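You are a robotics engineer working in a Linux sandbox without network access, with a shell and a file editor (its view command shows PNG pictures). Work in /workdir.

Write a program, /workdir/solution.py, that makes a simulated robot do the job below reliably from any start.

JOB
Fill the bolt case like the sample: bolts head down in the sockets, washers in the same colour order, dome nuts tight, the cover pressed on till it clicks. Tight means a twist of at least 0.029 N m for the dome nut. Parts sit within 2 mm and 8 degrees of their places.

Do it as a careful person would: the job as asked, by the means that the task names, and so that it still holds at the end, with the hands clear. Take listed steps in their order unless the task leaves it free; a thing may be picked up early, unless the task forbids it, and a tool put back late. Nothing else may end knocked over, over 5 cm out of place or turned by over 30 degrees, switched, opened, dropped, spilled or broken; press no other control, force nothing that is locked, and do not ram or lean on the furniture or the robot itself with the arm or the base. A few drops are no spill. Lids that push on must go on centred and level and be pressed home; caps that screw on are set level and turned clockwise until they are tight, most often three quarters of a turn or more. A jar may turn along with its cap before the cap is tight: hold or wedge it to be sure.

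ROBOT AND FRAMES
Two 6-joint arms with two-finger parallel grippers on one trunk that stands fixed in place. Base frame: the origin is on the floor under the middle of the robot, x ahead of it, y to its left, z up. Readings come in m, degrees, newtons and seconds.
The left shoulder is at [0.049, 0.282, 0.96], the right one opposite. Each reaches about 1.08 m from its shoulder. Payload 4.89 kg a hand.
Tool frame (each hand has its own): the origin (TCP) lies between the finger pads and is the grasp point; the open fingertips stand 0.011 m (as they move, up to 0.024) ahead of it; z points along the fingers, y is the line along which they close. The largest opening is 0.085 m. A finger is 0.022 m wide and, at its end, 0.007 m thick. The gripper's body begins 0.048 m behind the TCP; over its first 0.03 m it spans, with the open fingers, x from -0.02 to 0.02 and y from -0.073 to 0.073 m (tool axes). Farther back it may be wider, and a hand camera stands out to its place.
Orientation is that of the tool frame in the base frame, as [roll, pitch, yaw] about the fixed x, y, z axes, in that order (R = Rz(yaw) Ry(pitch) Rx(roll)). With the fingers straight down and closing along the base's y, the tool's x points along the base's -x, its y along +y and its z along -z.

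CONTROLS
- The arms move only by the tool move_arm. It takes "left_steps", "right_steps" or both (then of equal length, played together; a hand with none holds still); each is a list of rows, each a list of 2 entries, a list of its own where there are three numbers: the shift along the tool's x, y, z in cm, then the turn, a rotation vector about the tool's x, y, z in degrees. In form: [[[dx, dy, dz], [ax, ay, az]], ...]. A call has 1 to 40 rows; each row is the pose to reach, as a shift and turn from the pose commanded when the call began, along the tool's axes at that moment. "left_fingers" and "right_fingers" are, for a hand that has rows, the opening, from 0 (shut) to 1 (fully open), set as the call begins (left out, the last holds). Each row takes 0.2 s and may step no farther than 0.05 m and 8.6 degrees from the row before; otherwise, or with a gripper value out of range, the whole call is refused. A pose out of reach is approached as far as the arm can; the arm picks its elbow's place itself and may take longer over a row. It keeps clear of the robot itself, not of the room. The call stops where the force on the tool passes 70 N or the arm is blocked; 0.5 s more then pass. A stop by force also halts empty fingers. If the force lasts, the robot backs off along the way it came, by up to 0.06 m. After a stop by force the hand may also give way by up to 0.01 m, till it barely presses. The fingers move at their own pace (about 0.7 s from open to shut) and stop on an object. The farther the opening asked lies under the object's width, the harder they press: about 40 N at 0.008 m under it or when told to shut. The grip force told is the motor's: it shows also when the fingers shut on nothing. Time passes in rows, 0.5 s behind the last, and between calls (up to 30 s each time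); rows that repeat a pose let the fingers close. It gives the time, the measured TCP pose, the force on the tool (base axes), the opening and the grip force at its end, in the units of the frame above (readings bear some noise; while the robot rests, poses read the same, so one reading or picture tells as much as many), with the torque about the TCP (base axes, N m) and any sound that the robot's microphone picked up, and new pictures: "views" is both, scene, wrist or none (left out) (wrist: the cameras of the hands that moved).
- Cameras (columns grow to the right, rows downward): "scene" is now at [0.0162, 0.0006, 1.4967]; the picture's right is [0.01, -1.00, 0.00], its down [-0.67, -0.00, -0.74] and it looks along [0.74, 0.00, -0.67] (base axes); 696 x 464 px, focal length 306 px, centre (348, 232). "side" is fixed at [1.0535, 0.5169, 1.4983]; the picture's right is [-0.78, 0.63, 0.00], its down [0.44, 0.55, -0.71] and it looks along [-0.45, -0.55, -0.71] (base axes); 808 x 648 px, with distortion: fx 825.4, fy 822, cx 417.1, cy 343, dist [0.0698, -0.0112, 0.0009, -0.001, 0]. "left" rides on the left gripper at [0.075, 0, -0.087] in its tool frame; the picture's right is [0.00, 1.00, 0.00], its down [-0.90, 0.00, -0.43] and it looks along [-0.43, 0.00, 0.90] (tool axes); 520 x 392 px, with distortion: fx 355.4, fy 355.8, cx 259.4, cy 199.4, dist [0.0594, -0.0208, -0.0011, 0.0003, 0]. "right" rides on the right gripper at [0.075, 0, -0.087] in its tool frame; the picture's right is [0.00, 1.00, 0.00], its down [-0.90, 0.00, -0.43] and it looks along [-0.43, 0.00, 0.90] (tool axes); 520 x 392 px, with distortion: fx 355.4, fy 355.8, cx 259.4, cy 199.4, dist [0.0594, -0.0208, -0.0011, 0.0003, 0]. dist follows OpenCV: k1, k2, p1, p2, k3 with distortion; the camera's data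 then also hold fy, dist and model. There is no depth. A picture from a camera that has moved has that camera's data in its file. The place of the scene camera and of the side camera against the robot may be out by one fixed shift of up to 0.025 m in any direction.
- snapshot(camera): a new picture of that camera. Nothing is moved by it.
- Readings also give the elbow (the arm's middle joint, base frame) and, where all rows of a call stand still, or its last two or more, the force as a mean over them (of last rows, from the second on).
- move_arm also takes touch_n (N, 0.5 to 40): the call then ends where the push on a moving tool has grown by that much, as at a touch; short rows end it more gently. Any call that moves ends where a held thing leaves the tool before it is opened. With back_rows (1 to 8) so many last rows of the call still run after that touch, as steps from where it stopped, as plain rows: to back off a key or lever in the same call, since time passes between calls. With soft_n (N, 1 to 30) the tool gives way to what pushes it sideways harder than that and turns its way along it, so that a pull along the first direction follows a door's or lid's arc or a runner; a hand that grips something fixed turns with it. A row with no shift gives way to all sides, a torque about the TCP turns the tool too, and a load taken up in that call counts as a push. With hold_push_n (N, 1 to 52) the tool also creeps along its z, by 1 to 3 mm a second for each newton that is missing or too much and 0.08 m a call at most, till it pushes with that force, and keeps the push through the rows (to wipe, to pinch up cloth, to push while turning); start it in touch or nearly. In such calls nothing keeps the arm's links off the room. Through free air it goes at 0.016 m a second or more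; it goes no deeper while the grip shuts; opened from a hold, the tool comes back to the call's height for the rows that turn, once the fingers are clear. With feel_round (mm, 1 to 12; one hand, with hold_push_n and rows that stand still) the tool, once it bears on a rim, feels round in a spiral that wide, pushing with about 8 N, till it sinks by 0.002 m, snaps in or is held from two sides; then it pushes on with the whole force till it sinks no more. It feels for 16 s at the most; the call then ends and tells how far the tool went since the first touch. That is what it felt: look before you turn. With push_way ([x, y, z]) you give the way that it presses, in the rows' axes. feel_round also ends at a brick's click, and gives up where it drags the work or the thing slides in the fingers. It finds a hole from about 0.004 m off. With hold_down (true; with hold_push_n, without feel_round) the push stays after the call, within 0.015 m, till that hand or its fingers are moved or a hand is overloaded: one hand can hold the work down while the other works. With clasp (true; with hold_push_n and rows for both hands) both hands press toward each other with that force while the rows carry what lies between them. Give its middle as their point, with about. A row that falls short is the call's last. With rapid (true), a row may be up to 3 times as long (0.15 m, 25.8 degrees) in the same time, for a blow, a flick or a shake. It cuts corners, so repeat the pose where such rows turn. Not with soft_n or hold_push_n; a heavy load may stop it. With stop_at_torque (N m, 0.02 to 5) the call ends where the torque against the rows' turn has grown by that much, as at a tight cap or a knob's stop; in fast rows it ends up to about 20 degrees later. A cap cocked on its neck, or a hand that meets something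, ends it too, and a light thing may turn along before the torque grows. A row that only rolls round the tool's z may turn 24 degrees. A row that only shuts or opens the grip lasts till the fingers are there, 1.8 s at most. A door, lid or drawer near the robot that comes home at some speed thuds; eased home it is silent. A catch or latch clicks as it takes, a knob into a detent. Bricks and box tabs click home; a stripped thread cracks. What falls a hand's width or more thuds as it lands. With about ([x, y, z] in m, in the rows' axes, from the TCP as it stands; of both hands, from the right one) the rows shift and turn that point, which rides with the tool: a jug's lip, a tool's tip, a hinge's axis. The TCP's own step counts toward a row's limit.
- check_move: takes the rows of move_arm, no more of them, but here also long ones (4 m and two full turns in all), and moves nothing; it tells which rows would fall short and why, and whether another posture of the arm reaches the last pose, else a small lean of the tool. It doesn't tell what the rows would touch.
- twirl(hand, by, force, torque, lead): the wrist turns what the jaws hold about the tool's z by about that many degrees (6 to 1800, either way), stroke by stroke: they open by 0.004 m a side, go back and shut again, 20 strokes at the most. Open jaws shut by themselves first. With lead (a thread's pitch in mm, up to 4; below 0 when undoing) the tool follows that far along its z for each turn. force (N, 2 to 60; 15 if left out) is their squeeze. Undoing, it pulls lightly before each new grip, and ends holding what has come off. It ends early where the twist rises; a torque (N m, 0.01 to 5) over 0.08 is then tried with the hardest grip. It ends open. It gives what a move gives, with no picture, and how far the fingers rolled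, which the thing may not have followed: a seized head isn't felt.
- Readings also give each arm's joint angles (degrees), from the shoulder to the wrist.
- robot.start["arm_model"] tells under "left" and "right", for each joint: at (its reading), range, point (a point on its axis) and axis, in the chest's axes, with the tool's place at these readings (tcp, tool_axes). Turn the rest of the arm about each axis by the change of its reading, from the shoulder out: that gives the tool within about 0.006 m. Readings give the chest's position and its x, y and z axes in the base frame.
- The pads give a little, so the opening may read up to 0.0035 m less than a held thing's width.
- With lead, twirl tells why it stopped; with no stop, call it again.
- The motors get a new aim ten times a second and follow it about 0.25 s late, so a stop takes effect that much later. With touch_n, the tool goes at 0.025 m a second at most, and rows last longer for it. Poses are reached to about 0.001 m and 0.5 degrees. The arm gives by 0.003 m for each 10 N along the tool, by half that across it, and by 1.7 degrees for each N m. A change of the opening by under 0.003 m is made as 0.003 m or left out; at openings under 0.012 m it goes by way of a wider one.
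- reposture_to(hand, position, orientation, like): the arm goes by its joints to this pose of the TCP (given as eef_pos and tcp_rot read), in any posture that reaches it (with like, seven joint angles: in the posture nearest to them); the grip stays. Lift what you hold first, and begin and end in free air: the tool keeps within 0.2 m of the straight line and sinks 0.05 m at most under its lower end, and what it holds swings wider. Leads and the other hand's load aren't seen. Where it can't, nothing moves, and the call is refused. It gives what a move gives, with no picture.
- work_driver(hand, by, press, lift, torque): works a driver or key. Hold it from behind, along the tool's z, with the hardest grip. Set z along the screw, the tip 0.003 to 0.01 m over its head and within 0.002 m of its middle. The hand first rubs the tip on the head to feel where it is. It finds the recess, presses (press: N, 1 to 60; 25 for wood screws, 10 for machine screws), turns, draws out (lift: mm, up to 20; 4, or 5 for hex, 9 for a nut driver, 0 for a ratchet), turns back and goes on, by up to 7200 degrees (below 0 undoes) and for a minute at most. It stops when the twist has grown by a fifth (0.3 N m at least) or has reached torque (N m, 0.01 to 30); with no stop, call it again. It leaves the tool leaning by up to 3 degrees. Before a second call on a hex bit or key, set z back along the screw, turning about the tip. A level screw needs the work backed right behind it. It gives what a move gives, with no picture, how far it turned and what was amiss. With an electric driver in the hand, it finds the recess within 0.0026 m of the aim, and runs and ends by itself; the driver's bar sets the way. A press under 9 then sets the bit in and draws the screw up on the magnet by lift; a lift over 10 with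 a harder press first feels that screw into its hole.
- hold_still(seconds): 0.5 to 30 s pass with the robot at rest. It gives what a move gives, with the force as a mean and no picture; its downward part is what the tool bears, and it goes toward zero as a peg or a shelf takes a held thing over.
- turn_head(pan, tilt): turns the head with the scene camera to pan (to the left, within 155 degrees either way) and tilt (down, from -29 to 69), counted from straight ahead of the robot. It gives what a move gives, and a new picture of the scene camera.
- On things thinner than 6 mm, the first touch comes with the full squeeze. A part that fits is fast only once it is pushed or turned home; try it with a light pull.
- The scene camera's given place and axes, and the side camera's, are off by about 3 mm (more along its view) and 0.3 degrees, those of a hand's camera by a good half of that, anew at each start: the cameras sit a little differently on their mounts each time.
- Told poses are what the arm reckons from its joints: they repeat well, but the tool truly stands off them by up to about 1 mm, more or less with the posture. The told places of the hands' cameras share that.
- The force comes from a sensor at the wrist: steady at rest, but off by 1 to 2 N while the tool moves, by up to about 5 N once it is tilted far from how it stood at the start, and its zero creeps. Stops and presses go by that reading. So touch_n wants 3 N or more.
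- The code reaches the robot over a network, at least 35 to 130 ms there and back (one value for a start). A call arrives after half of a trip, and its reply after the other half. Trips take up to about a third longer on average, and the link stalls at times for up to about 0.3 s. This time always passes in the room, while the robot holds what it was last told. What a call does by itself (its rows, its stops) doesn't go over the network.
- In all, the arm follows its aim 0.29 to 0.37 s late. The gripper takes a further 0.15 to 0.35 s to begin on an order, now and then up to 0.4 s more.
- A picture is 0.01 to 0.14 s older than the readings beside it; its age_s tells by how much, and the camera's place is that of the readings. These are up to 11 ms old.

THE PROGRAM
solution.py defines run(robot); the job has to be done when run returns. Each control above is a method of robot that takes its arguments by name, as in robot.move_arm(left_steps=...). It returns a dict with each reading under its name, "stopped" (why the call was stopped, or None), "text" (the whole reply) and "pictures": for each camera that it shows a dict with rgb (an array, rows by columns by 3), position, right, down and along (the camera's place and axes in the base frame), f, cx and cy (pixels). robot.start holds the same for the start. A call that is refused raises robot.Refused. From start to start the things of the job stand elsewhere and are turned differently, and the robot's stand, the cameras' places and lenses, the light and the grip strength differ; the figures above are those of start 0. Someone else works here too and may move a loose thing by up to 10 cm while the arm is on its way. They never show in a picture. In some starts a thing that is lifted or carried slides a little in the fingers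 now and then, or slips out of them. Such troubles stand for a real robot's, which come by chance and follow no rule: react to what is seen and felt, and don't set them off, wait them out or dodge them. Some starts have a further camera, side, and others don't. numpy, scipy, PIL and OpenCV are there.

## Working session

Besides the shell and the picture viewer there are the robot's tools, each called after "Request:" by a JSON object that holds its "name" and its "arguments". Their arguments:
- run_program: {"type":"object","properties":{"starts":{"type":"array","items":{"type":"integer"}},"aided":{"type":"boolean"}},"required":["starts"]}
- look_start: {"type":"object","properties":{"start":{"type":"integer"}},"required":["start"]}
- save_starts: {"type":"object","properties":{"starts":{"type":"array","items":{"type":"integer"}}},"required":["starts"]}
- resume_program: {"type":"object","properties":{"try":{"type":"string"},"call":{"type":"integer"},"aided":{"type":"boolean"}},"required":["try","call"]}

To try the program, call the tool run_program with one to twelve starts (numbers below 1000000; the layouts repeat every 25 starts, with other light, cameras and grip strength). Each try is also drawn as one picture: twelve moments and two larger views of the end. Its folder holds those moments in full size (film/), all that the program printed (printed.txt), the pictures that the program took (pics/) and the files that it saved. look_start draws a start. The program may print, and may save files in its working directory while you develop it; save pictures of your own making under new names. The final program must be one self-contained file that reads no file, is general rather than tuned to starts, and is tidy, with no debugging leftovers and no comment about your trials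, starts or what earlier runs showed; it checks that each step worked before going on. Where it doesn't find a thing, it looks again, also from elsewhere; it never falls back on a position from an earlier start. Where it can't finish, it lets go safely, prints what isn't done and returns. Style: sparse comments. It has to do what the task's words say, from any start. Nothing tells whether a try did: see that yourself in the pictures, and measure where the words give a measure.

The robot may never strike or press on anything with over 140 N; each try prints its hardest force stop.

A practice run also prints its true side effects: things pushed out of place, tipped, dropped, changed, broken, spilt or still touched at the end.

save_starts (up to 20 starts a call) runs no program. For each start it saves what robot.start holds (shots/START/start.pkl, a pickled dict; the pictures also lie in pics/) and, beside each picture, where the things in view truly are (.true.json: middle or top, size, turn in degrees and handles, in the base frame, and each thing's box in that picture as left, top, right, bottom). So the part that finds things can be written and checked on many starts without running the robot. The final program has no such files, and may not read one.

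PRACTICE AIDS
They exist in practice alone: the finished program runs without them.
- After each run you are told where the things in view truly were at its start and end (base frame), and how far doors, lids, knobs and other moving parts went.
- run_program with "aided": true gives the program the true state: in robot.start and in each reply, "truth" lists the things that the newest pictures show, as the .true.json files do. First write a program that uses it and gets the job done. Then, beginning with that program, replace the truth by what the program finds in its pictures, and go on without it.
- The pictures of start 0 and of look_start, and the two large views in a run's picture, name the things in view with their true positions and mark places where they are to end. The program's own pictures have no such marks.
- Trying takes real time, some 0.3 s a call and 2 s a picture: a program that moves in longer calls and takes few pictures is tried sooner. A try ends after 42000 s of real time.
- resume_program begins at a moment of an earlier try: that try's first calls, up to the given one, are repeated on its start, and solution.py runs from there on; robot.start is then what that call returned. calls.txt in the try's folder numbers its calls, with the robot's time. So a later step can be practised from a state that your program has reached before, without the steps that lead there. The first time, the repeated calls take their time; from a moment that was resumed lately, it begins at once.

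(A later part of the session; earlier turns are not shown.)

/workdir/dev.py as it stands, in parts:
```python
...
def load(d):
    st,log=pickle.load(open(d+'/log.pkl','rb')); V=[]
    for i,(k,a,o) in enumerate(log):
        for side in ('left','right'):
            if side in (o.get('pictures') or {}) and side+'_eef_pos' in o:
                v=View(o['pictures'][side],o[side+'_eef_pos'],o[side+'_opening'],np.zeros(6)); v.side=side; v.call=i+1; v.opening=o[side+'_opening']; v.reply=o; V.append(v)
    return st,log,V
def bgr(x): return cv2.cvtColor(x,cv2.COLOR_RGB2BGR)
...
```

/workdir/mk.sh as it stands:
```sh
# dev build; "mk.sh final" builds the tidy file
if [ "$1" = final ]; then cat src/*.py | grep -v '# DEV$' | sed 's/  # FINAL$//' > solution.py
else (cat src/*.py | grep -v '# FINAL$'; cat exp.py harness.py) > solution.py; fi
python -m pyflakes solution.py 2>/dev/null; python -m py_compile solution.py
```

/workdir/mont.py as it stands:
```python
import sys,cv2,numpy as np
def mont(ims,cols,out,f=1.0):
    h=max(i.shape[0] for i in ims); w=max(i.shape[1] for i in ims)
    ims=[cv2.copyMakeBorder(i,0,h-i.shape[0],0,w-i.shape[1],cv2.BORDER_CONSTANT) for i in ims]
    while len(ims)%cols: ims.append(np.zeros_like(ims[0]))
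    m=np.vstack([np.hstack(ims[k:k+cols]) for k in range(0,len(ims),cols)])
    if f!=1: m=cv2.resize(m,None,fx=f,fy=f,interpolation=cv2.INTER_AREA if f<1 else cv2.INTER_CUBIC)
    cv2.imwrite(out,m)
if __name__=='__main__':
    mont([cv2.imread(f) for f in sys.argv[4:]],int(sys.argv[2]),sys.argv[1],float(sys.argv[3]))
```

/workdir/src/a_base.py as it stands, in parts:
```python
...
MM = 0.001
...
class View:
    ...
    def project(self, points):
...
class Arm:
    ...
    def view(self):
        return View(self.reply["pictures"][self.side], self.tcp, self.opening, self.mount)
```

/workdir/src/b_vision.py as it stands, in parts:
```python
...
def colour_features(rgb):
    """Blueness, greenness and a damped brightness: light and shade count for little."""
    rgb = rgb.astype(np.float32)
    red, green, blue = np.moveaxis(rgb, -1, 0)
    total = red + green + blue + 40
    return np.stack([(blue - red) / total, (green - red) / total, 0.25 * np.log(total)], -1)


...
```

```bash
cd /workdir && cat src/f_work.py harness.py dev.py t4.py
```

```text
# By kind: what is there before it, the height over the collar at which it meets that, and at which it ends
STACK = {"bolt": (SOCKET, 0.0, -HEAD_HEIGHT), "washer": (BOLT_IN_SOCKET, BOLT_TIP, 0.0),
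         "nut": (WASHER_ON_BOLT, BOLT_TIP, WASHER_HEIGHT)}
IN_HAND = {"bolt": SHANK, "washer": WASHER, "nut": NUT}
FREE_RUN, LONGEST_RUN, SHORT_STROKE, BRAKE_PUSH = 1500, 2600, 20, 18
TRIES = 8


@dataclass
class Hold:
    """A part in the hand: its foot in the tool frame, and its yaw less the tool's."""
    part: Part
    plan: Plan
    foot: np.ndarray
    twist: float
    width: float

    def pose(self, at, yaw):
        axes = tool_axes(yaw, self.plan.lean)
        return at - axes @ self.foot, axes

    def at(self):
        return self.plan.arm.tcp + self.plan.arm.axes @ self.foot

    def lost(self):
        return self.plan.arm.opening < self.width - 3 * MM


class Job(Bench):
    def __init__(self, robot):
        super().__init__(robot)
        self.hold = None

    def collar(self, arm, socket):
        return arm.on_table(self.from_tray(0, SOCKET_YS[socket])) + UP * COLLAR_TOP

    # Taking and putting down

    def fetch(self, wanted, goal, goal_yaw, screw=False):
        """Takes up one of the wanted parts so that it can be brought to the goal."""
        self.search(wanted)
        if not wanted():
            raise Mishap("the part was not found")
        options = [(plan_carry(arm, part, goal, goal_yaw, self.blocks(part), screw), part)
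                   for part in wanted() for arm in self.arms]
        plan, part = min(options, key=lambda option: option[0].cost)
        if np.isinf(plan.cost):
            self.relay(wanted(), goal, goal_yaw, screw)
            return self.fetch(wanted, goal, goal_yaw, screw)
        self.pick(part, plan)
        return self.hold

    def relay(self, parts, goal, goal_yaw, screw):
        """Moves a part to a place from which an arm can bring it to the goal."""
        for part in parts:
            blocks = self.blocks(part)
            for spot in self.free_spots(self.from_tray(-0.12, 0) * [1, 0, 1], 0.028)[:60:4]:
                moved = replace(part, at=spot)
                plan = min((plan_carry(arm, part, spot, None, blocks) for arm in self.arms), key=lambda p: p.cost)
                moved.yaw += plan.place_yaw - plan.pick_yaw
                if np.isfinite(plan.cost) and any(np.isfinite(
                        plan_carry(arm, moved, goal, goal_yaw, blocks, screw).cost) for arm in self.arms):
                    dbg("relay to", spot)  # DEV
                    self.pick(part, plan)
                    return self.set_down(spot, plan.place_yaw)
        raise Trouble(f"a {parts[0].kind} is out of reach")

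    def look_closely(self, arm, view, part):
        """The part as the picture shows it, or None if it isn't there."""
        at = arm.on_table(part.at)
        if part.kind == "cover":
            seen = fit_cover(view, at, part.yaw)
        else:
            seen = identify(view, at, 5 * MM, ["washer"] if part.kind == "washer" else ["bolt", "nut"])
        dbg("  look", seen)  # DEV
        same = part.kind != "washer" or abs(wrap(seen.hue - part.hue, 360)) < 20
        return seen if same and seen.share > 0.85 * LEAST_SHARE[seen.kind] else None

    def pick(self, part, plan):
        arm, kind = plan.arm, part.kind
        dbg("pick", part, arm.side, plan.cost, plan.lean, plan.pick_yaw, plan.place_yaw)  # DEV
        width, wide, _ = GRIPS[kind]
        tcp, axes = grip_pose(kind, arm.on_table(part.at), plan.pick_yaw, plan.lean)
        view = self.go(arm, *arm.within_reach(tcp + UP * (0.1 if kind == "cover" else LOOK_RISE), axes), wide, True)
        seen = self.look_closely(arm, view, part)
        self.parts.remove(part)
        if seen is None:
            self.scan(arm, part.at)
            raise Mishap(f"the {kind} was not where it had been")
        self.observe(arm, view, seen.at, (0.07, 0.1) if kind == "cover" else (0.05, 0.05), cover=False)
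        self.parts = [other for other in self.parts if np.linalg.norm(other.at - seen.at) > 9 * MM] + [seen]
        if seen.kind != kind:
            seen.boltness *= 10
            raise Mishap(f"the {kind} was a {seen.kind}")
        yaw = plan.pick_yaw + (wrap(seen.yaw - part.yaw, 60) if kind in ("nut", "cover") else 0)
        if np.isinf(pose_costs(arm, kind, seen.at, [yaw], plan.lean, self.blocks(seen), 0.02)[0]):
            raise Mishap(f"there is no room to grip the {kind}")
        tcp, axes = grip_pose(kind, seen.at, yaw, plan.lean)
        arm.move(tcp + UP * 25 * MM, axes)
        arm.move(tcp, step=4 * MM, rest=1, touch_n=6)
        if arm.stopped:
            raise Mishap(f"the fingers met something above the {kind}")
        arm.set_fingers(width - 5 * MM if kind == "cover" else 0, views="wrist")  # DEV
        arm.set_fingers(width - 5 * MM if kind == "cover" else 0)  # FINAL
        dbg("  grip", arm.opening * 1000, arm.reply[arm.side + "_finger_force"])  # DEV
        if not -3 * MM < arm.opening - width < 1.2 * MM:
            arm.set_fingers(wide)
            raise Mishap(f"the grip missed the {kind}")
        foot = arm.axes.T @ (seen.at - arm.tcp) * [1, 0, 1]
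        self.parts.remove(seen)
        self.hold = Hold(seen, replace(plan, pick_yaw=yaw), foot, seen.yaw - yaw_of(arm.axes), arm.opening)

    def bring(self, at, yaw):
        """Carries the held part over a place, checks that it still sits as it did, and gives the picture."""
        hold, arm = self.hold, self.hold.plan.arm
        view = self.go(arm, *hold.pose(at, yaw), look=True)
        if hold.lost():
            raise Mishap(f"the {hold.part.kind} slipped out of the fingers")
        if hold.part.kind in IN_HAND:
            fit = fit_shape(view, IN_HAND[hold.part.kind], hold.at(), 5 * MM, (yaw + hold.twist,))
            dbg("  in hand", (fit.at - hold.at()) @ turn("z", yaw) * 1000, fit.share, arm.opening * 1000)  # DEV
            if np.linalg.norm(fit.at - hold.at()) > 1.6 * MM:
                raise Mishap(f"the {hold.part.kind} slid in the fingers")
        return view

    def let_go(self, rise=30 * MM, **options):
        arm = self.hold.plan.arm
        arm.set_fingers(self.hold.width + 8 * MM)
        self.hold = None
        arm.move(arm.aim + UP * rise, step=0.012, **options)

    def set_down(self, spot, yaw):
        """Stands the held part on the table."""
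        hold, arm = self.hold, self.hold.plan.arm
        spot = arm.on_table(spot)
        self.go(arm, *hold.pose(spot + UP * 20 * MM, yaw))
        arm.move(arm.aim - UP * 10 * MM, step=4 * MM, touch_n=5)
        if not arm.stopped:
            arm.touch_down(20 * MM)
        self.parts.append(replace(hold.part, at=arm.on_table(hold.at()), yaw=yaw + hold.twist))
        self.let_go()

    def recover(self):
        """After a mishap: puts back what the hand holds, or looks for what it lost."""
        if self.hold and not self.hold.lost():
            self.set_down(self.hold.part.at, self.hold.plan.pick_yaw)
        elif self.hold:
            arm, at = self.hold.plan.arm, self.hold.at()
            self.hold = None
            self.scan(arm, arm.on_table(at))

    def attempt(self, step, *details):
        for tries_left in reversed(range(TRIES)):
            try:
                self.recover()
                return step(*details)
            except Mishap as mishap:
                dbg("MISHAP", mishap)  # DEV
                if not tries_left:
                    raise

    # Filling the sockets

    def lower_onto(self, socket, yaw):
        """Lowers the held part onto a socket till it touches; gives the collar's middle."""
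        hold, arm = self.hold, self.hold.plan.arm
        shape, entry, end = STACK[hold.part.kind]
        collar = self.collar(arm, socket)
        view = self.bring(collar + UP * LOOK_RISE, yaw)
        fit = locate(view, shape, collar, 4 * MM, yaw=self.tray_yaw)
        dbg("  target", (fit.at - collar) * 1000, fit.share)  # DEV
        if fit.share < 0.35:
            raise Mishap(f"socket {socket + 1} doesn't look ready for its {hold.part.kind}")
        arm.move(hold.pose(fit.at + UP * (entry + 10 * MM), yaw)[0], step=4 * MM, touch_n=6)
        if arm.stopped:
            raise Mishap(f"the {hold.part.kind} met something above its socket")
        arm.settle(*hold.pose(fit.at + UP * (entry + 4 * MM), yaw))
        met = arm.touch_down(entry - end + 12 * MM)
        dbg("  touch", met, (hold.at() - fit.at) * 1000, arm.force, near_truth(arm))  # DEV
        if hold.lost() or not met:
            raise Mishap(f"the {hold.part.kind} did not meet its socket")
        return fit.at

    def loose(self, kind):
        return [part for part in self.parts if part.kind == kind]

    def hex_parts(self, kind, needed):
        """The loose bolts or nuts; if too few are known, also those of the other kind that are in doubt."""
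        if len(self.loose(kind)) < needed:
            for part in self.loose("nut" if kind == "bolt" else "bolt"):
                if abs(part.boltness) < 0.15:
                    part.kind, part.boltness = kind, 0.0
        return self.loose(kind)

    def set_bolt(self, socket):
        flats = self.tray_yaw + 30
        hold = self.fetch(lambda: self.hex_parts("bolt", 1), self.collar(self.arms[0], socket), flats)
        arm, yaw = hold.plan.arm, hold.plan.place_yaw
        yaw += wrap(flats - hold.twist - yaw, 60)
        for _ in range(3):
            collar = self.lower_onto(socket, yaw)
            if hold.at()[2] < collar[2] - 0.8 * MM:
                break
        else:
            arm.move(arm.aim, rest=1, hold_push_n=8, feel_round=2, push_way=(arm.aim_axes.T @ -UP).tolist())
            arm.press([(arm.aim, arm.aim_axes)], 3)
            dbg("  felt", (hold.at() - collar) * 1000, arm.force, near_truth(arm))  # DEV
        self.let_go(15 * MM)
        height = self.feel_top(arm, collar + UP * BOLT_TIP, 2.2 * MM, 7 * MM, 6 * MM)
        dbg("  bolt tip", height and (height - collar[2]) * 1000, near_truth(arm))  # DEV
        if height is None or abs(height - collar[2] - BOLT_TIP) > 1.2 * MM:
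            raise Trouble(f"the bolt did not go down into socket {socket + 1}")

    def washers_for(self, socket):
        """The loose washers whose colour is nearer to this socket's in the sample than to any other's."""
        return [part for part in self.loose("washer")
                if np.argmin(np.abs(wrap(np.array(self.hues) - part.hue, 360))) == socket]

    def set_washer(self, socket):
        hold = self.fetch(lambda: self.washers_for(socket), self.collar(self.arms[0], socket), None)
        arm = hold.plan.arm
        for _ in range(3):
            collar = self.lower_onto(socket, hold.plan.place_yaw)
            if hold.at()[2] < collar[2] + 6 * MM:
                break
        else:
            raise Mishap("the washer did not go over its bolt")
        self.let_go(collar[2] + LOOK_RISE - hold.at()[2], rest=1, views="wrist")
        view = arm.view()
        fit = locate(view, WASHER_ON_BOLT, collar, 4 * MM)
        dbg("  washer", (fit.at - collar) * 1000, fit.share, washer_hue(view, fit.at), near_truth(arm))  # DEV
        if np.linalg.norm(fit.at - collar) > 1.5 * MM or not abs(wrap(washer_hue(view, fit.at) - hold.part.hue, 360)) < 20:
            raise Trouble(f"the washer doesn't lie flat in socket {socket + 1}")

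    def set_nut(self, socket):
        hold = self.fetch(lambda: self.hex_parts("nut", 1), self.collar(self.arms[0], socket), None, screw=True)
        arm = hold.plan.arm
        collar = self.lower_onto(socket, hold.plan.place_yaw)
        if hold.at()[2] > collar[2] + BOLT_TIP + 2 * MM:
            raise Mishap("the nut did not go onto its bolt")
        self.screw_down(collar)
        self.let_go(12 * MM)
        top = collar + UP * (WASHER_HEIGHT + NUT_HEIGHT)
        height = self.feel_top(arm, top, 0, 7 * MM, 5 * MM)
        dbg("  nut top", height and (height - collar[2]) * 1000, near_truth(arm))  # DEV
        if height is None or abs(height - top[2]) > 1.2 * MM:
            raise Trouble(f"the nut in socket {socket + 1} is not down on its washer")

    def screw_down(self, collar):
        """Turns the held nut clockwise, stroke by stroke, till it is tight.

        The twist is too small for the wrist to feel. But a nut that is down takes its bolt along against the
        socket's walls, and springs back when let go: the next grip then finds its corners, not its flats.
        The last strokes bear down on it, so that the head's friction holds the bolt against more than the
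        twist asked for.
        """
        hold, arm = self.hold, self.hold.plan.arm
        first_yaw = yaw = hold.plan.place_yaw
        tcp, axes = grip_pose("nut", np.zeros(3), 0, hold.plan.lean)
        usual_foot, flats = -axes.T @ tcp, hold.width
        turned, lag, springs, pressing = 0, 0, 0, False
        height = max(hold.at()[2] - collar[2] - 0.3 * MM, WASHER_HEIGHT)

        def arc(start, end):
            count = int(abs(end - start) // 8) + 1
            return [hold.pose(collar + UP * height, y) for y in np.linspace(start, end, count + 1)[1:]]

        while springs < 3:
            if turned > LONGEST_RUN:
                raise Trouble("a nut does not get tight")
            by = min(STROKE, yaw - first_yaw + STROKE) if turned < FREE_RUN else SHORT_STROKE
            turned += by
            height = max(min(height, BOLT_TIP - MM) - by / 360 * THREAD_PITCH, WASHER_HEIGHT)
            if pressing:
                arm.press([(arm.aim, arm.aim_axes)] * 2 + arc(yaw, yaw - by), BRAKE_PUSH)
            else:
                arm.follow(arc(yaw, yaw - by))
            held = near_truth(arm)  # DEV
            arm.set_fingers(flats + 6 * MM)
            hold.foot, yaw = usual_foot, yaw - by
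            back = yaw + lag + 60 * ((first_yaw + 1 - yaw - lag) // 60)
            if turned >= FREE_RUN:
                back = yaw + lag if yaw + lag > first_yaw - 90 else yaw + lag + 60
            arm.follow(arc(yaw, back))
            yaw = back
            arm.set_fingers(0)
            if hold.lost():
                raise Mishap("the nut came off its bolt")
            flats = min(flats, arm.opening)
            across = min((arm.opening - flats + 10 * MM) / NUT_CORNERS, 1)
            lag = min(30 - np.degrees(np.arccos(across)), 20)
            sprang = lag > 7 and turned > FREE_RUN
            springs = springs + 1 if sprang and pressing else 0
            pressing = pressing or sprang
            dbg("   stroke", turned, "op %.1f lag %.0f" % (arm.opening * 1000, lag), arm.force, springs, held, "->", near_truth(arm))  # DEV

    # The cover

    def set_cover(self):
        seat = self.tray + UP * COVER_SEAT
        hold = self.fetch(lambda: self.loose("cover"), seat, self.tray_yaw)
        arm = hold.plan.arm
        seat, yaw = self.seat_of_cover(arm), hold.plan.place_yaw
        self.bring(seat + UP * LOOK_RISE, yaw)
        arm.move(hold.pose(seat + UP * 14 * MM, yaw)[0], step=4 * MM, touch_n=6)
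        if not arm.stopped:
            arm.settle(*hold.pose(seat + UP * 10 * MM, yaw))
            arm.touch_down(18 * MM)
        dbg("  cover", (hold.at() - seat) * 1000, arm.force, near_truth(arm))  # DEV
        if hold.lost() or hold.at()[2] > seat[2] + 2.5 * MM:
            raise Mishap("the cover did not go over the tray")
        self.let_go()

    def seat_of_cover(self, arm):
        return arm.on_table(self.tray) + UP * COVER_SEAT

    def press_cover(self):
        arm = self.nearest_arm(self.tray)
        top = self.seat_of_cover(arm) + UP * COVER_HEIGHT
        height = self.feel_top(arm, top, 1.0, 10 * MM, 5 * MM)
        dbg("  cover top", height and (height - top[2]) * 1000, near_truth(arm))  # DEV
        if height is None:
            raise Trouble("the cover is not on the tray")
        for force in (25, 38, 50):
            arm.press([(arm.aim, arm.aim_axes)] * 8, force)
            dbg("  sounds", arm.sounds, near_truth(arm))  # DEV
            if any("snap" in sound or "click" in sound for each in self.arms for sound in each.sounds):
                return
        raise Trouble("the cover did not click")

    def clear_hands(self):
        """Stands down whatever is held, and takes both arms away."""
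        try:
            self.recover()
        except Trouble:
            if self.hold:
                self.let_go()
        for arm in self.arms:
            self.park(arm)


def run(robot):
    job = Job(robot)
    steps = [("look over the table", job.survey)]
    for name, step in (("bolt", job.set_bolt), ("washer", job.set_washer), ("nut", job.set_nut)):
        steps += [(f"{name} {socket + 1}", partial(step, socket)) for socket in range(len(SOCKET_YS))]
    steps += [("set the cover on", job.set_cover), ("press the cover home", job.press_cover)]
    try:
        while steps:
            dbg("==", steps[0][0], job.arms[0].reply["clock"], job.arms[1].reply["clock"])  # DEV
            job.attempt(steps[0][1])
            steps.pop(0)
        print("The case is filled and closed.")
    except (Trouble, robot.Refused) as trouble:
        print(f"Stopped: {trouble}. Not done: {', '.join(name for name, _ in steps)}.")
    job.clear_hands()


# ---- dev harness
import pickle as _pk, time as _tm, traceback as _tb
np.set_printoptions(suppress=True,precision=4,linewidth=200,legacy='1.25')
_dbg=[]
def dbg(*a,sep=' '):
    def f(x):
        if isinstance(x,Part): return '%s %s yaw %.0f sh %.2f hue %.0f b %.2f'%(x.kind,np.round(x.at*1000,1),x.yaw,x.share,x.hue,x.boltness)
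        if isinstance(x,(float,np.floating)): return '%.4g'%x
        if isinstance(x,np.ndarray) and np.abs(x).max()>2: return str(np.round(x,1))
        return str(x)
    _dbg.append(('[%d] '%REC.n if REC else '')+sep.join(map(f,a)))
REC=None
def near_truth(arm):
    out=[]
    for t in (arm.reply.get("truth") or []):
        if np.linalg.norm(np.array(t['centre'])[:2]-arm.tcp[:2])<0.02 and 'tray' not in t['name']: out.append('%s(%d,%d,%d y%d t%d)'%(t['name'].split()[-1],*np.round(np.array(t['centre'])*1000),t['yaw'],t['tilt']))
    return ' '.join(out)
class _Rec:
    def __init__(s,r): s._r=r; s.log=[]; s.start=r.start; s.Refused=r.Refused; s.n=0
    def __getattr__(s,k):
        f=getattr(s._r,k)
        def g(**a):
            o=f(**a); s.n+=1
            s.log.append((k,a,{x:y for x,y in o.items()}))
            if o.get('heard'): dbg('HEARD',o['heard'])
            if o.get('stopped') and 'changed by as much' not in o['stopped']: dbg('STOPPED',o['stopped'])
            return o
        return g
_run=run
def run(robot):
    global REC
    REC=r=_Rec(robot); t0=_tm.time()
    try: _run(r)
    except BaseException:
        dbg(_tb.format_exc()); raise
    finally:
        dbg('real time',_tm.time()-t0)
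        st={k:v for k,v in robot.start.items() if k!='pictures'}
        _pk.dump((st,r.log),open('log.pkl','wb'))
        open('debug.txt','w').write('\n'.join(_dbg)+'\n')
import glob,pickle,json,sys,time
src=''.join(open(f).read()+'\n' for f in sorted(glob.glob('/workdir/src/*.py')))
exec(compile(src+open('/workdir/harness.py').read(),'src','exec'))
from mont import mont
np.set_printoptions(suppress=True,precision=4,linewidth=170)
def load(d):
    st,log=pickle.load(open(d+'/log.pkl','rb')); V=[]
    for i,(k,a,o) in enumerate(log):
        for side in ('left','right'):
            if side in (o.get('pictures') or {}) and side+'_eef_pos' in o:
                v=View(o['pictures'][side],o[side+'_eef_pos'],o[side+'_opening'],np.zeros(6)); v.side=side; v.call=i+1; v.opening=o[side+'_opening']; v.reply=o; V.append(v)
    return st,log,V
def bgr(x): return cv2.cvtColor(x,cv2.COLOR_RGB2BGR)
def truth(s):
    th={}
    for f in glob.glob(f'/workdir/shots/{s%25}/pics/*.true.json'):
        for t in json.load(open(f))['things']: th[(t['name'],tuple(t['centre']))]=t
    return list(th.values())
from dev import *
class R: 
    def __init__(s,st): s.start=st
for s in range(25):
    st=pickle.load(open(f'shots/{s}/start.pkl','rb'))
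    job=Job(R(st)); T=truth(s)
    tray=[t for t in T if 'tray' in t['name']][0]
    job.tray=np.array([*tray['centre'][:2],.8]); job.tray_yaw=0; job.sample=job.from_tray(.095,0)
    for a in job.arms: a.table=.8
    for t in T:
        k=t['name'].split()[-1]
        if k in GRIPS: job.parts.append(Part(k,np.array([*t['centre'][:2],.8]),t['yaw']+(90 if k=='cover' else 0),1,hue=['gre','pur','red','blu'].index(t['name'][:3]) if k=='washer' else 0))
    out=[]; t0=time.time()
    for kind in ('bolt','washer','nut','cover'):
        for k in range(4 if kind!='cover' else 1):
            c=[p for p in job.parts if p.kind==kind and (kind!='washer' or p.hue==k)]
            if not c: out.append('?'); continue
            goal=job.collar(job.arms[0],k) if kind!='cover' else job.tray+UP*COVER_SEAT
            gy={'bolt':30,'cover':0}.get(kind)
            plan,part=min([(plan_carry(a,p,goal,gy,job.blocks(p),kind=='nut'),p) for p in c for a in job.arms],key=lambda o:o[0].cost)
            out.append('%s%d'%(plan.arm.side[0],plan.lean) if np.isfinite(plan.cost) else 'RELAY'); job.parts.remove(part)
        out.append('|')
    print(s,job.tray[:2],' '.join(out),'%.1fs'%(time.time()-t0))
```

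```bash
cd /workdir && sh mk.sh && wc -l solution.py
```

```text
1345 solution.py
```

Request:
{"name": "run_program", "arguments": {"starts": [0], "aided": true}}

```text
start 0: the program ran to its end; ended at 371 s after 133 calls; force stops 0; side effects: none; picture: runs/017_start0/film.png
truly, at the start (base frame, m): short plate bolt middle [0.772, 0.265, 0.808], turned 87.0 degrees; blue trim washer middle [0.706, 0.177, 0.803], turned 92.0 degrees; short plate bolt middle [0.742, -0.201, 0.808], turned 65.0 degrees; red trim washer middle [0.768, 0.203, 0.803], turned 68.0 degrees; short plate bolt middle [0.817, 0.252, 0.808], turned -137.0 degrees; purple trim washer middle [0.736, 0.255, 0.803], turned -92.0 degrees; short plate bolt middle [0.705, 0.217, 0.808], turned 70.0 degrees; green trim washer middle [0.811, 0.146, 0.803], turned 136.0 degrees; dome nut middle [0.778, -0.147, 0.806], turned -98.0 degrees; dome nut middle [0.867, -0.206, 0.806], turned 45.0 degrees; dome nut middle [0.912, -0.23, 0.806], turned 61.0 degrees; dome nut middle [0.782, -0.201, 0.806], turned 43.0 degrees; clear case cover middle [0.716, 0.051, 0.817], turned -86.0 degrees; bolt case tray middle [0.8, -0.005, 0.81], turned -90.0 degrees; finished sample middle [0.895, -0.005, 0.834], turned -90.0 degrees
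truly, at the end (base frame, m): short plate bolt middle [0.772, 0.265, 0.808], turned 87.0 degrees; blue trim washer middle [0.706, 0.177, 0.803], turned 92.0 degrees; short plate bolt middle [0.744, -0.201, 0.808], turned 63.0 degrees; red trim washer middle [0.768, 0.203, 0.803], turned 68.0 degrees; short plate bolt middle [0.8, -0.062, 0.821], turned -150.0 degrees; purple trim washer middle [0.736, 0.255, 0.803], turned -92.0 degrees; short plate bolt middle [0.705, 0.217, 0.808], turned 70.0 degrees; green trim washer middle [0.811, 0.146, 0.803], turned 136.0 degrees; dome nut middle [0.778, -0.147, 0.806], turned -98.0 degrees; dome nut middle [0.867, -0.206, 0.806], turned 45.0 degrees; dome nut middle [0.912, -0.23, 0.806], turned 61.0 degrees; dome nut middle [0.782, -0.201, 0.806], turned 43.0 degrees; clear case cover middle [0.716, 0.051, 0.817], turned -86.0 degrees
truly, parts that move: parcel scale tare button slides from 0 (shut) to 2 (open) mm: -0 at the start, -0 to -0 on the way, -0 at the end
Stopped: the bolt slid in the fingers. Not done: bolt 2, bolt 3, bolt 4, washer 1, washer 2, washer 3, washer 4, nut 1, nut 2, nut 3, nut 4, set the cover on, press the cover home.
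```

```bash
cd /workdir && cat runs/017_start0/debug.txt | cut -c1-220
```

```text
[0] == look over the table 0 0
[4] tray [ 0.7987 -0.0066  0.8004] 0.2086 [ 0.8937 -0.0063  0.8004] [ 146.6 -100.2   -4.9 -135.2]
[5]       blob nut [693.9  54.9 800.4] yaw 40 sh 0.36 hue 0 b -0.15
[5]       blob nut [693.    8.1 800.4] yaw 39 sh 0.22 hue 0 b -0.06
[5]       blob nut [700.9 -30.8 800.4] yaw 44 sh 0.42 hue 0 b -0.10
[5]       blob nut [744.3  23.9 800.4] yaw 41 sh 0.24 hue 0 b -0.02
[5]       blob bolt [ 741.3 -202.6  800.4] yaw 5 sh 0.87 hue 0 b 0.24
[5]       blob nut [736.5 -27.7 800.4] yaw 11 sh 0.36 hue 0 b -0.07
[5]       blob nut [ 778.  -148.7  800.4] yaw 16 sh 0.79 hue 0 b -0.20
[5]       blob nut [ 781.9 -202.2  800.4] yaw 46 sh 0.72 hue 0 b -0.15
[5]       blob nut [ 867.1 -207.4  800.4] yaw 35 sh 0.73 hue 0 b -0.19
[5]       blob nut [ 913.1 -232.5  800.4] yaw 50 sh 0.80 hue 0 b -0.27
[5]       blob nut [1007.5  -94.7  800.4] yaw 21 sh 0.47 hue 0 b -0.20
[6]       blob nut [ 740.4 -202.   800.4] yaw 5 sh 0.91 hue 0 b -0.02
[6]       blob bolt [741.3 -27.7 800.4] yaw 0 sh 0.33 hue 0 b 0.04
[6]       blob nut [ 777.3 -148.6  800.4] yaw 20 sh 0.77 hue 0 b -0.12
[6]       blob nut [ 781.2 -201.9  800.4] yaw 44 sh 0.76 hue 0 b -0.09
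[6]       blob nut [ 866.2 -207.1  800.4] yaw 50 sh 0.72 hue 0 b -0.12
[6]       blob nut [ 912.3 -231.8  800.4] yaw -1 sh 0.71 hue 0 b -0.19
[6]       blob bolt [ 948.8 -100.3  800.4] yaw 27 sh 0.35 hue 0 b 0.00
[6]       blob nut [1009.7  -95.8  800.4] yaw 14 sh 0.45 hue 0 b -0.17
[13]       blob bolt [ 741.7 -202.1  800.4] yaw 5 sh 0.80 hue 0 b 0.31
[13]       blob nut [ 778.4 -148.1  800.4] yaw 18 sh 0.63 hue 0 b -0.29
[13]       blob nut [ 782.6 -201.7  800.4] yaw 45 sh 0.62 hue 0 b -0.28
[16] right table 0.8001 mount [-0.7  0.4  0.2  0.1  5.4  2. ] 0.06936
[18]       cover cover [715.5  50.4 800.4] yaw 4 sh 0.72 hue 0 b 0.00
[18]       blob nut [689.  127.5 800.4] yaw 26 sh 0.42 hue 0 b -0.03
[18]       blob nut [691.4 105.3 800.4] yaw 16 sh 0.30 hue 0 b -0.09
[18]       blob nut [692.5  84.1 800.4] yaw 35 sh 0.33 hue 0 b -0.12
[18]       blob nut [692.9  17.9 800.4] yaw 28 sh 0.31 hue 0 b -0.03
[18]       blob washer [703.9 176.3 800.4] yaw 0 sh 0.86 hue -138 b 0.00
[18]       blob bolt [704.5 215.7 800.4] yaw 11 sh 0.88 hue 0 b 0.19
[18]       blob nut [737.9 111.2 800.4] yaw 30 sh 0.28 hue 0 b -0.02
[18]       blob washer [734.1 253.5 800.4] yaw 0 sh 0.71 hue -93 b 0.00
[18]       blob nut [740.   85.3 800.4] yaw 31 sh 0.30 hue 0 b -0.05
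[18]       blob nut [743.   38.4 800.4] yaw 27 sh 0.31 hue 0 b -0.05
[18]       blob bolt [743.  -27.3 800.4] yaw 18 sh 0.24 hue 0 b 0.04
[18]       blob washer [766.9 201.7 800.4] yaw 0 sh 0.49 hue 1 b 0.00
[18]       blob bolt [770.8 263.3 800.4] yaw 26 sh 0.81 hue 0 b 0.23
[18]       blob washer [807.4 145.9 800.4] yaw 0 sh 0.63 hue 144 b 0.00
[18]       blob bolt [815.  251.1 800.4] yaw 32 sh 0.85 hue 0 b 0.24
[18]       blob nut [958.8 274.1 800.4] yaw -0 sh 0.21 hue 0 b -0.02
[18]       blob nut [1003.1  248.9  800.4] yaw 48 sh 0.41 hue 0 b -0.07
[19]       blob washer [705.8 177.  800.4] yaw 0 sh 0.83 hue -140 b 0.00
[19]       blob nut [705.3 216.3 800.4] yaw 10 sh 0.93 hue 0 b -0.02
[19]       blob nut [735.8 123.7 800.4] yaw 4 sh 0.30 hue 0 b -0.00
[19]       blob washer [735.4 254.1 800.4] yaw 0 sh 0.85 hue -85 b 0.00
[19]       blob bolt [736.7  95.5 800.4] yaw 22 sh 0.31 hue 0 b 0.06
[19]       blob bolt [739.   65.5 800.4] yaw 27 sh 0.31 hue 0 b 0.05
[19]       blob washer [767.4 202.4 800.4] yaw 0 sh 0.74 hue 1 b 0.00
[19]       blob bolt [771.8 264.  800.4] yaw 29 sh 0.87 hue 0 b 0.17
[19]       blob washer [809.5 146.6 800.4] yaw 0 sh 0.79 hue 147 b 0.00
[19]       blob bolt [816.  251.6 800.4] yaw 43 sh 0.89 hue 0 b 0.25
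[19]       blob nut [1002.9  248.5  800.4] yaw 45 sh 0.36 hue 0 b -0.05
[26]       blob bolt [703.9 216.6 800.4] yaw 9 sh 0.81 hue 0 b 0.41
[26]       blob washer [733.1 254.4 800.4] yaw 0 sh 0.55 hue -95 b 0.00
[26]       blob washer [762.  203.8 800.4] yaw 0 sh 0.25 hue 0 b 0.00
[29] left table 0.7989 mount [-0.1978  0.0318 -0.8922  1.0471  0.8923 -0.7873] 0.117
[31] tray
[ 0.8    -0.0049  0.8004]
0.07898
bolt [ 741.7 -202.1  800.4] yaw 5 sh 0.80 hue 0 b 0.52
nut [ 778.4 -148.1  800.4] yaw 18 sh 0.63 hue 0 b -0.61
nut [ 782.6 -201.7  800.4] yaw 45 sh 0.62 hue 0 b -0.53
nut [ 866.2 -207.1  800.4] yaw 50 sh 0.72 hue 0 b -0.31
nut [ 912.3 -231.8  800.4] yaw -1 sh 0.71 hue 0 b -0.46
cover [715.5  50.4 800.4] yaw 4 sh 0.72 hue 0 b 0.00
washer [705.8 177.  800.4] yaw 0 sh 0.83 hue -140 b 0.00
bolt [703.9 216.6 800.4] yaw 9 sh 0.81 hue 0 b 0.58
washer [733.1 254.4 800.4] yaw 0 sh 0.55 hue -95 b 0.00
washer [767.4 202.4 800.4] yaw 0 sh 0.74 hue 1 b 0.00
bolt [771.8 264.  800.4] yaw 29 sh 0.87 hue 0 b 0.40
washer [809.5 146.6 800.4] yaw 0 sh 0.79 hue 147 b 0.00
bolt [816.  251.6 800.4] yaw 43 sh 0.89 hue 0 b 0.49
[31] == bolt 1 120.5 115.9
[31] pick bolt [816.  251.6 800.4] yaw 43 sh 0.89 hue 0 b 0.49 left 0.9077 0 -1.716 -14.92
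[33]   look bolt [816.8 252.3 798.9] yaw 44 sh 0.76 hue 0 b 0.35
[33]       blob washer [768.4 202.6 798.9] yaw 0 sh 0.53 hue 1 b 0.00
[33]       blob bolt [772.5 264.6 798.9] yaw 28 sh 0.77 hue 0 b 0.04
[36]   grip 5.1 37.5
[37]   in hand [-0.5066  0.1292  0.    ] 0.1349 5.1
[37]   target [-0.8503 -0.506   0.    ] 0.6855
[46]   touch True [-0.1  0.1 -4.1] [0.  0.3 1.4] bolt(800,-62,821 y-151 t0)
[51]   bolt tip 11.3 bolt(800,-62,821 y-150 t0)
[51] == bolt 2 126.2 164.2
[51] pick bolt [ 741.7 -202.1  800.4] yaw 5 sh 0.80 hue 0 b 0.52 right 1.323 0 4.578 30.08
[53]   look bolt [ 742.2 -200.5  800.1] yaw 6 sh 0.81 hue 0 b 0.38
[56]   grip 5.6 37.4
[57]   in hand [-2.6 -3.6  0. ] 0.1545 5.6
[57] MISHAP the bolt slid in the fingers
[62] pick bolt [ 742.2 -201.   800.1] yaw 6 sh 0.81 hue 0 b 0.38 right 1.211 0 5.986 30.08
[63]   look bolt [ 742.  -200.8  800.1] yaw 6 sh 0.81 hue 0 b 0.26
[66]   grip 5.6 37
[67]   in hand [-0.6  2.2  0. ] 0.1284 5.6
[67] MISHAP the bolt slid in the fingers
[72] pick bolt [ 742.5 -200.7  800.1] yaw 6 sh 0.81 hue 0 b 0.26 right 1.234 0 5.724 30.08
[73]   look bolt [ 742.6 -200.7  800.1] yaw 6 sh 0.80 hue 0 b 0.23
[76]   grip 5.6 37.2
[77]   in hand [-2.3 -3.5  0. ] 0.1512 5.6
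[77] MISHAP the bolt slid in the fingers
[82] pick bolt [ 742.2 -201.3  800.1] yaw 6 sh 0.80 hue 0 b 0.23 right 1.213 0 5.942 30.08
[83]   look bolt [ 742.  -200.9  800.1] yaw 5 sh 0.79 hue 0 b 0.37
[86]   grip 5.6 37.5
[87]   in hand [-2.4 -3.5  0. ] 0.1523 5.6
[87] MISHAP the bolt slid in the fingers
[92] pick bolt [ 742.5 -201.1  800.1] yaw 5 sh 0.79 hue 0 b 0.37 right 1.276 0 5.197 30.08
[93]   look bolt [ 742.5 -201.1  800.1] yaw 5 sh 0.79 hue 0 b 0.37
[96]   grip 5.6 37.8
[97]   in hand [-2.8 -3.5  0. ] 0.151 5.6
[97] MISHAP the bolt slid in the fingers
[102] pick bolt [ 742.5 -201.   800.1] yaw 5 sh 0.79 hue 0 b 0.37 right 1.302 0 4.892 30.08
[103]   look bolt [ 742.2 -201.   800.1] yaw 5 sh 0.79 hue 0 b 0.23
[106]   grip 5.6 36.5
[107]   in hand [-2.3 -3.4  0. ] 0.1547 5.6
[107] MISHAP the bolt slid in the fingers
[112] pick bolt [ 742.9 -201.1  800.1] yaw 5 sh 0.79 hue 0 b 0.23 right 1.303 0 4.867 30.08
[113]   look bolt [ 743.  -200.8  800.1] yaw 6 sh 0.82 hue 0 b 0.39
[116]   grip 5.6 37.9
[117]   in hand [-0.6  2.2  0. ] 0.1234 5.6
[117] MISHAP the bolt slid in the fingers
[122] pick bolt [ 742.8 -200.9  800.1] yaw 6 sh 0.82 hue 0 b 0.39 right 1.251 0 5.508 30.08
[123]   look bolt [ 743.3 -200.7  800.1] yaw 5 sh 0.81 hue 0 b 0.39
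[126]   grip 5.6 37.7
[127]   in hand [-2.6 -3.5  0. ] 0.1522 5.6
[127] MISHAP the bolt slid in the fingers
[133] real time 354.8
```

```bash
cd /workdir && cat > z2.py <<'E'
from dev import *
d=sys.argv[1]; calls=[int(c) for c in sys.argv[2].split(',')]
st,log,V=load(d)
ims=[]
for v in V:
    if v.call in calls:
        im=bgr(v.rgb)
        c=v.project(v.tcp+v.tool[:,2]*0.022); 
        x,y=int(c[0]),int(c[1]); r=int(sys.argv[3]) if len(sys.argv)>3 else 60
        im=cv2.copyMakeBorder(im,r,r,r,r,cv2.BORDER_CONSTANT)
        cr=cv2.resize(im[y:y+2*r,x:x+2*r],(480,480),interpolation=cv2.INTER_CUBIC)
        cv2.putText(cr,str(v.call),(5,20),0,0.7,(0,255,255),2); ims.append(cr)
mont(ims,int(sys.argv[4]) if len(sys.argv)>4 else 3,'v/a.png',1)
E
cat mont.py; python z2.py runs/017_start0 36,37,56,57,66,67
```

```text
import sys,cv2,numpy as np
def mont(ims,cols,out,f=1.0):
    h=max(i.shape[0] for i in ims); w=max(i.shape[1] for i in ims)
    ims=[cv2.copyMakeBorder(i,0,h-i.shape[0],0,w-i.shape[1],cv2.BORDER_CONSTANT) for i in ims]
    while len(ims)%cols: ims.append(np.zeros_like(ims[0]))
    m=np.vstack([np.hstack(ims[k:k+cols]) for k in range(0,len(ims),cols)])
    if f!=1: m=cv2.resize(m,None,fx=f,fy=f,interpolation=cv2.INTER_AREA if f<1 else cv2.INTER_CUBIC)
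    cv2.imwrite(out,m)
if __name__=='__main__':
    mont([cv2.imread(f) for f in sys.argv[4:]],int(sys.argv[2]),sys.argv[1],float(sys.argv[3]))
```

View /workdir/v/a.png

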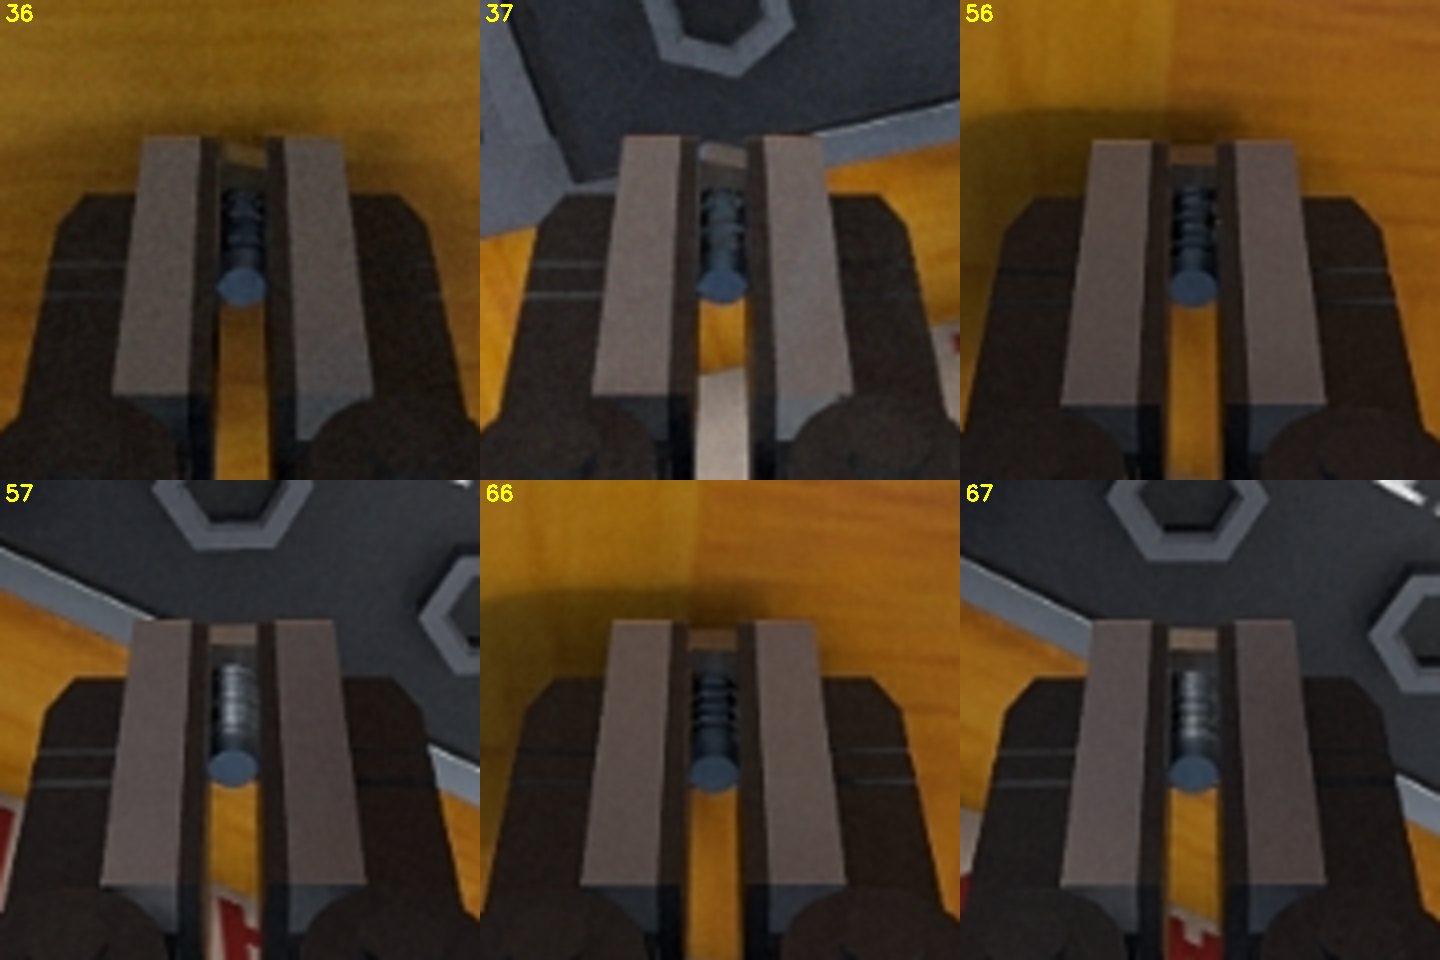

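```bash
cd /workdir && cat > z3.py <<'E'
from dev import *
d=sys.argv[1]; calls=[int(c) for c in sys.argv[2].split(',')]
st,log,V=load(d)
import matplotlib; matplotlib.use('Agg')
E
python -c "import matplotlib" ; python - <<'E'
from dev import *
for d in ['runs/008_start0','runs/014_start0']:
    st,log,V=load(d)
    print(d,[(v.call,v.side[0],round(v.opening*1000,1)) for v in V if v.opening<0.06])
E
```

```text
runs/008_start0 [(30, 'l', 19.5), (33, 'l', 19.5), (35, 'l', 5.6), (36, 'l', 5.6), (38, 'l', 5.6), (40, 'l', 20.0), (41, 'l', 20.0), (44, 'l', 20.0), (46, 'l', 5.6), (47, 'l', 5.6), (55, 'l', 5.6), (57, 'l', 20.0), (59, 'r', 29.6), (62, 'r', 29.6), (64, 'r', 19.2), (65, 'r', 19.2), (67, 'r', 19.2), (69, 'r', 30.4), (70, 'r', 30.4), (73, 'r', 30.4), (75, 'r', 20.0), (76, 'r', 20.0), (88, 'r', 19.5), (90, 'r', 30.1), (91, 'r', 20.0), (94, 'r', 20.0), (96, 'r', 9.9), (97, 'r', 9.9), (103, 'r', 9.9), (111, 'r', 20.0)]
runs/014_start0 [(4, 'r', 48.8), (5, 'r', 48.8), (6, 'r', 49.9), (7, 'r', 49.9), (12, 'r', 0.0), (20, 'r', 0.0)]Traceback (most recent call last):
  File "<string>", line 1, in <module>
    import matplotlib
ModuleNotFoundError: No module named 'matplotlib'
```

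```bash
cd /workdir && cat > z3.py <<'E'
from dev import *
# 1-D in-hand profile
def gap_profile(view,half):
    # points on the tool plane z=0.015, x from -25 to 25 mm
    xs=np.arange(-0.03,0.03,0.1*MM); ys=np.linspace(-half,half,7)
    P=np.stack(np.broadcast_arrays(xs[:,None],ys[None,:],0.02),-1)
    uv=view.project(view.tcp+P@view.tool.T).astype(np.float32)
    return xs,cv2.remap(view.rgb,uv,None,cv2.INTER_CUBIC).astype(np.float32)
ims=[]
for d,calls in (('runs/017_start0',[36,37,56,57,66,67,77]),('runs/008_start0',[35,36,46,47,64,65,67,96,97,103])):
    st,log,V=load(d)
    for v in V:
        if v.call in calls:
            xs,p=gap_profile(v,1.2*MM)
            f=colour_features(p).mean(1)
            g=np.linalg.norm(np.gradient(cv2.GaussianBlur(f,(1,0),0,sigmaY=2),axis=0),axis=1)
            im=np.full((600,90,3),255,np.uint8)
            im[:,:30]=cv2.resize(bgr(np.clip(p*1.4,0,255).astype(np.uint8)),(30,600))
            cv2.polylines(im,[np.stack([30+np.minimum(g*1500,59),np.arange(600)],-1).astype(np.int32)],False,(0,0,0))
            cv2.putText(im,str(v.call),(35,20),0,0.6,(0,0,255),1)
            ims.append(im)
mont(ims,17,'v/a.png',1)
E
python z3.py
```

```text
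(no output)
```

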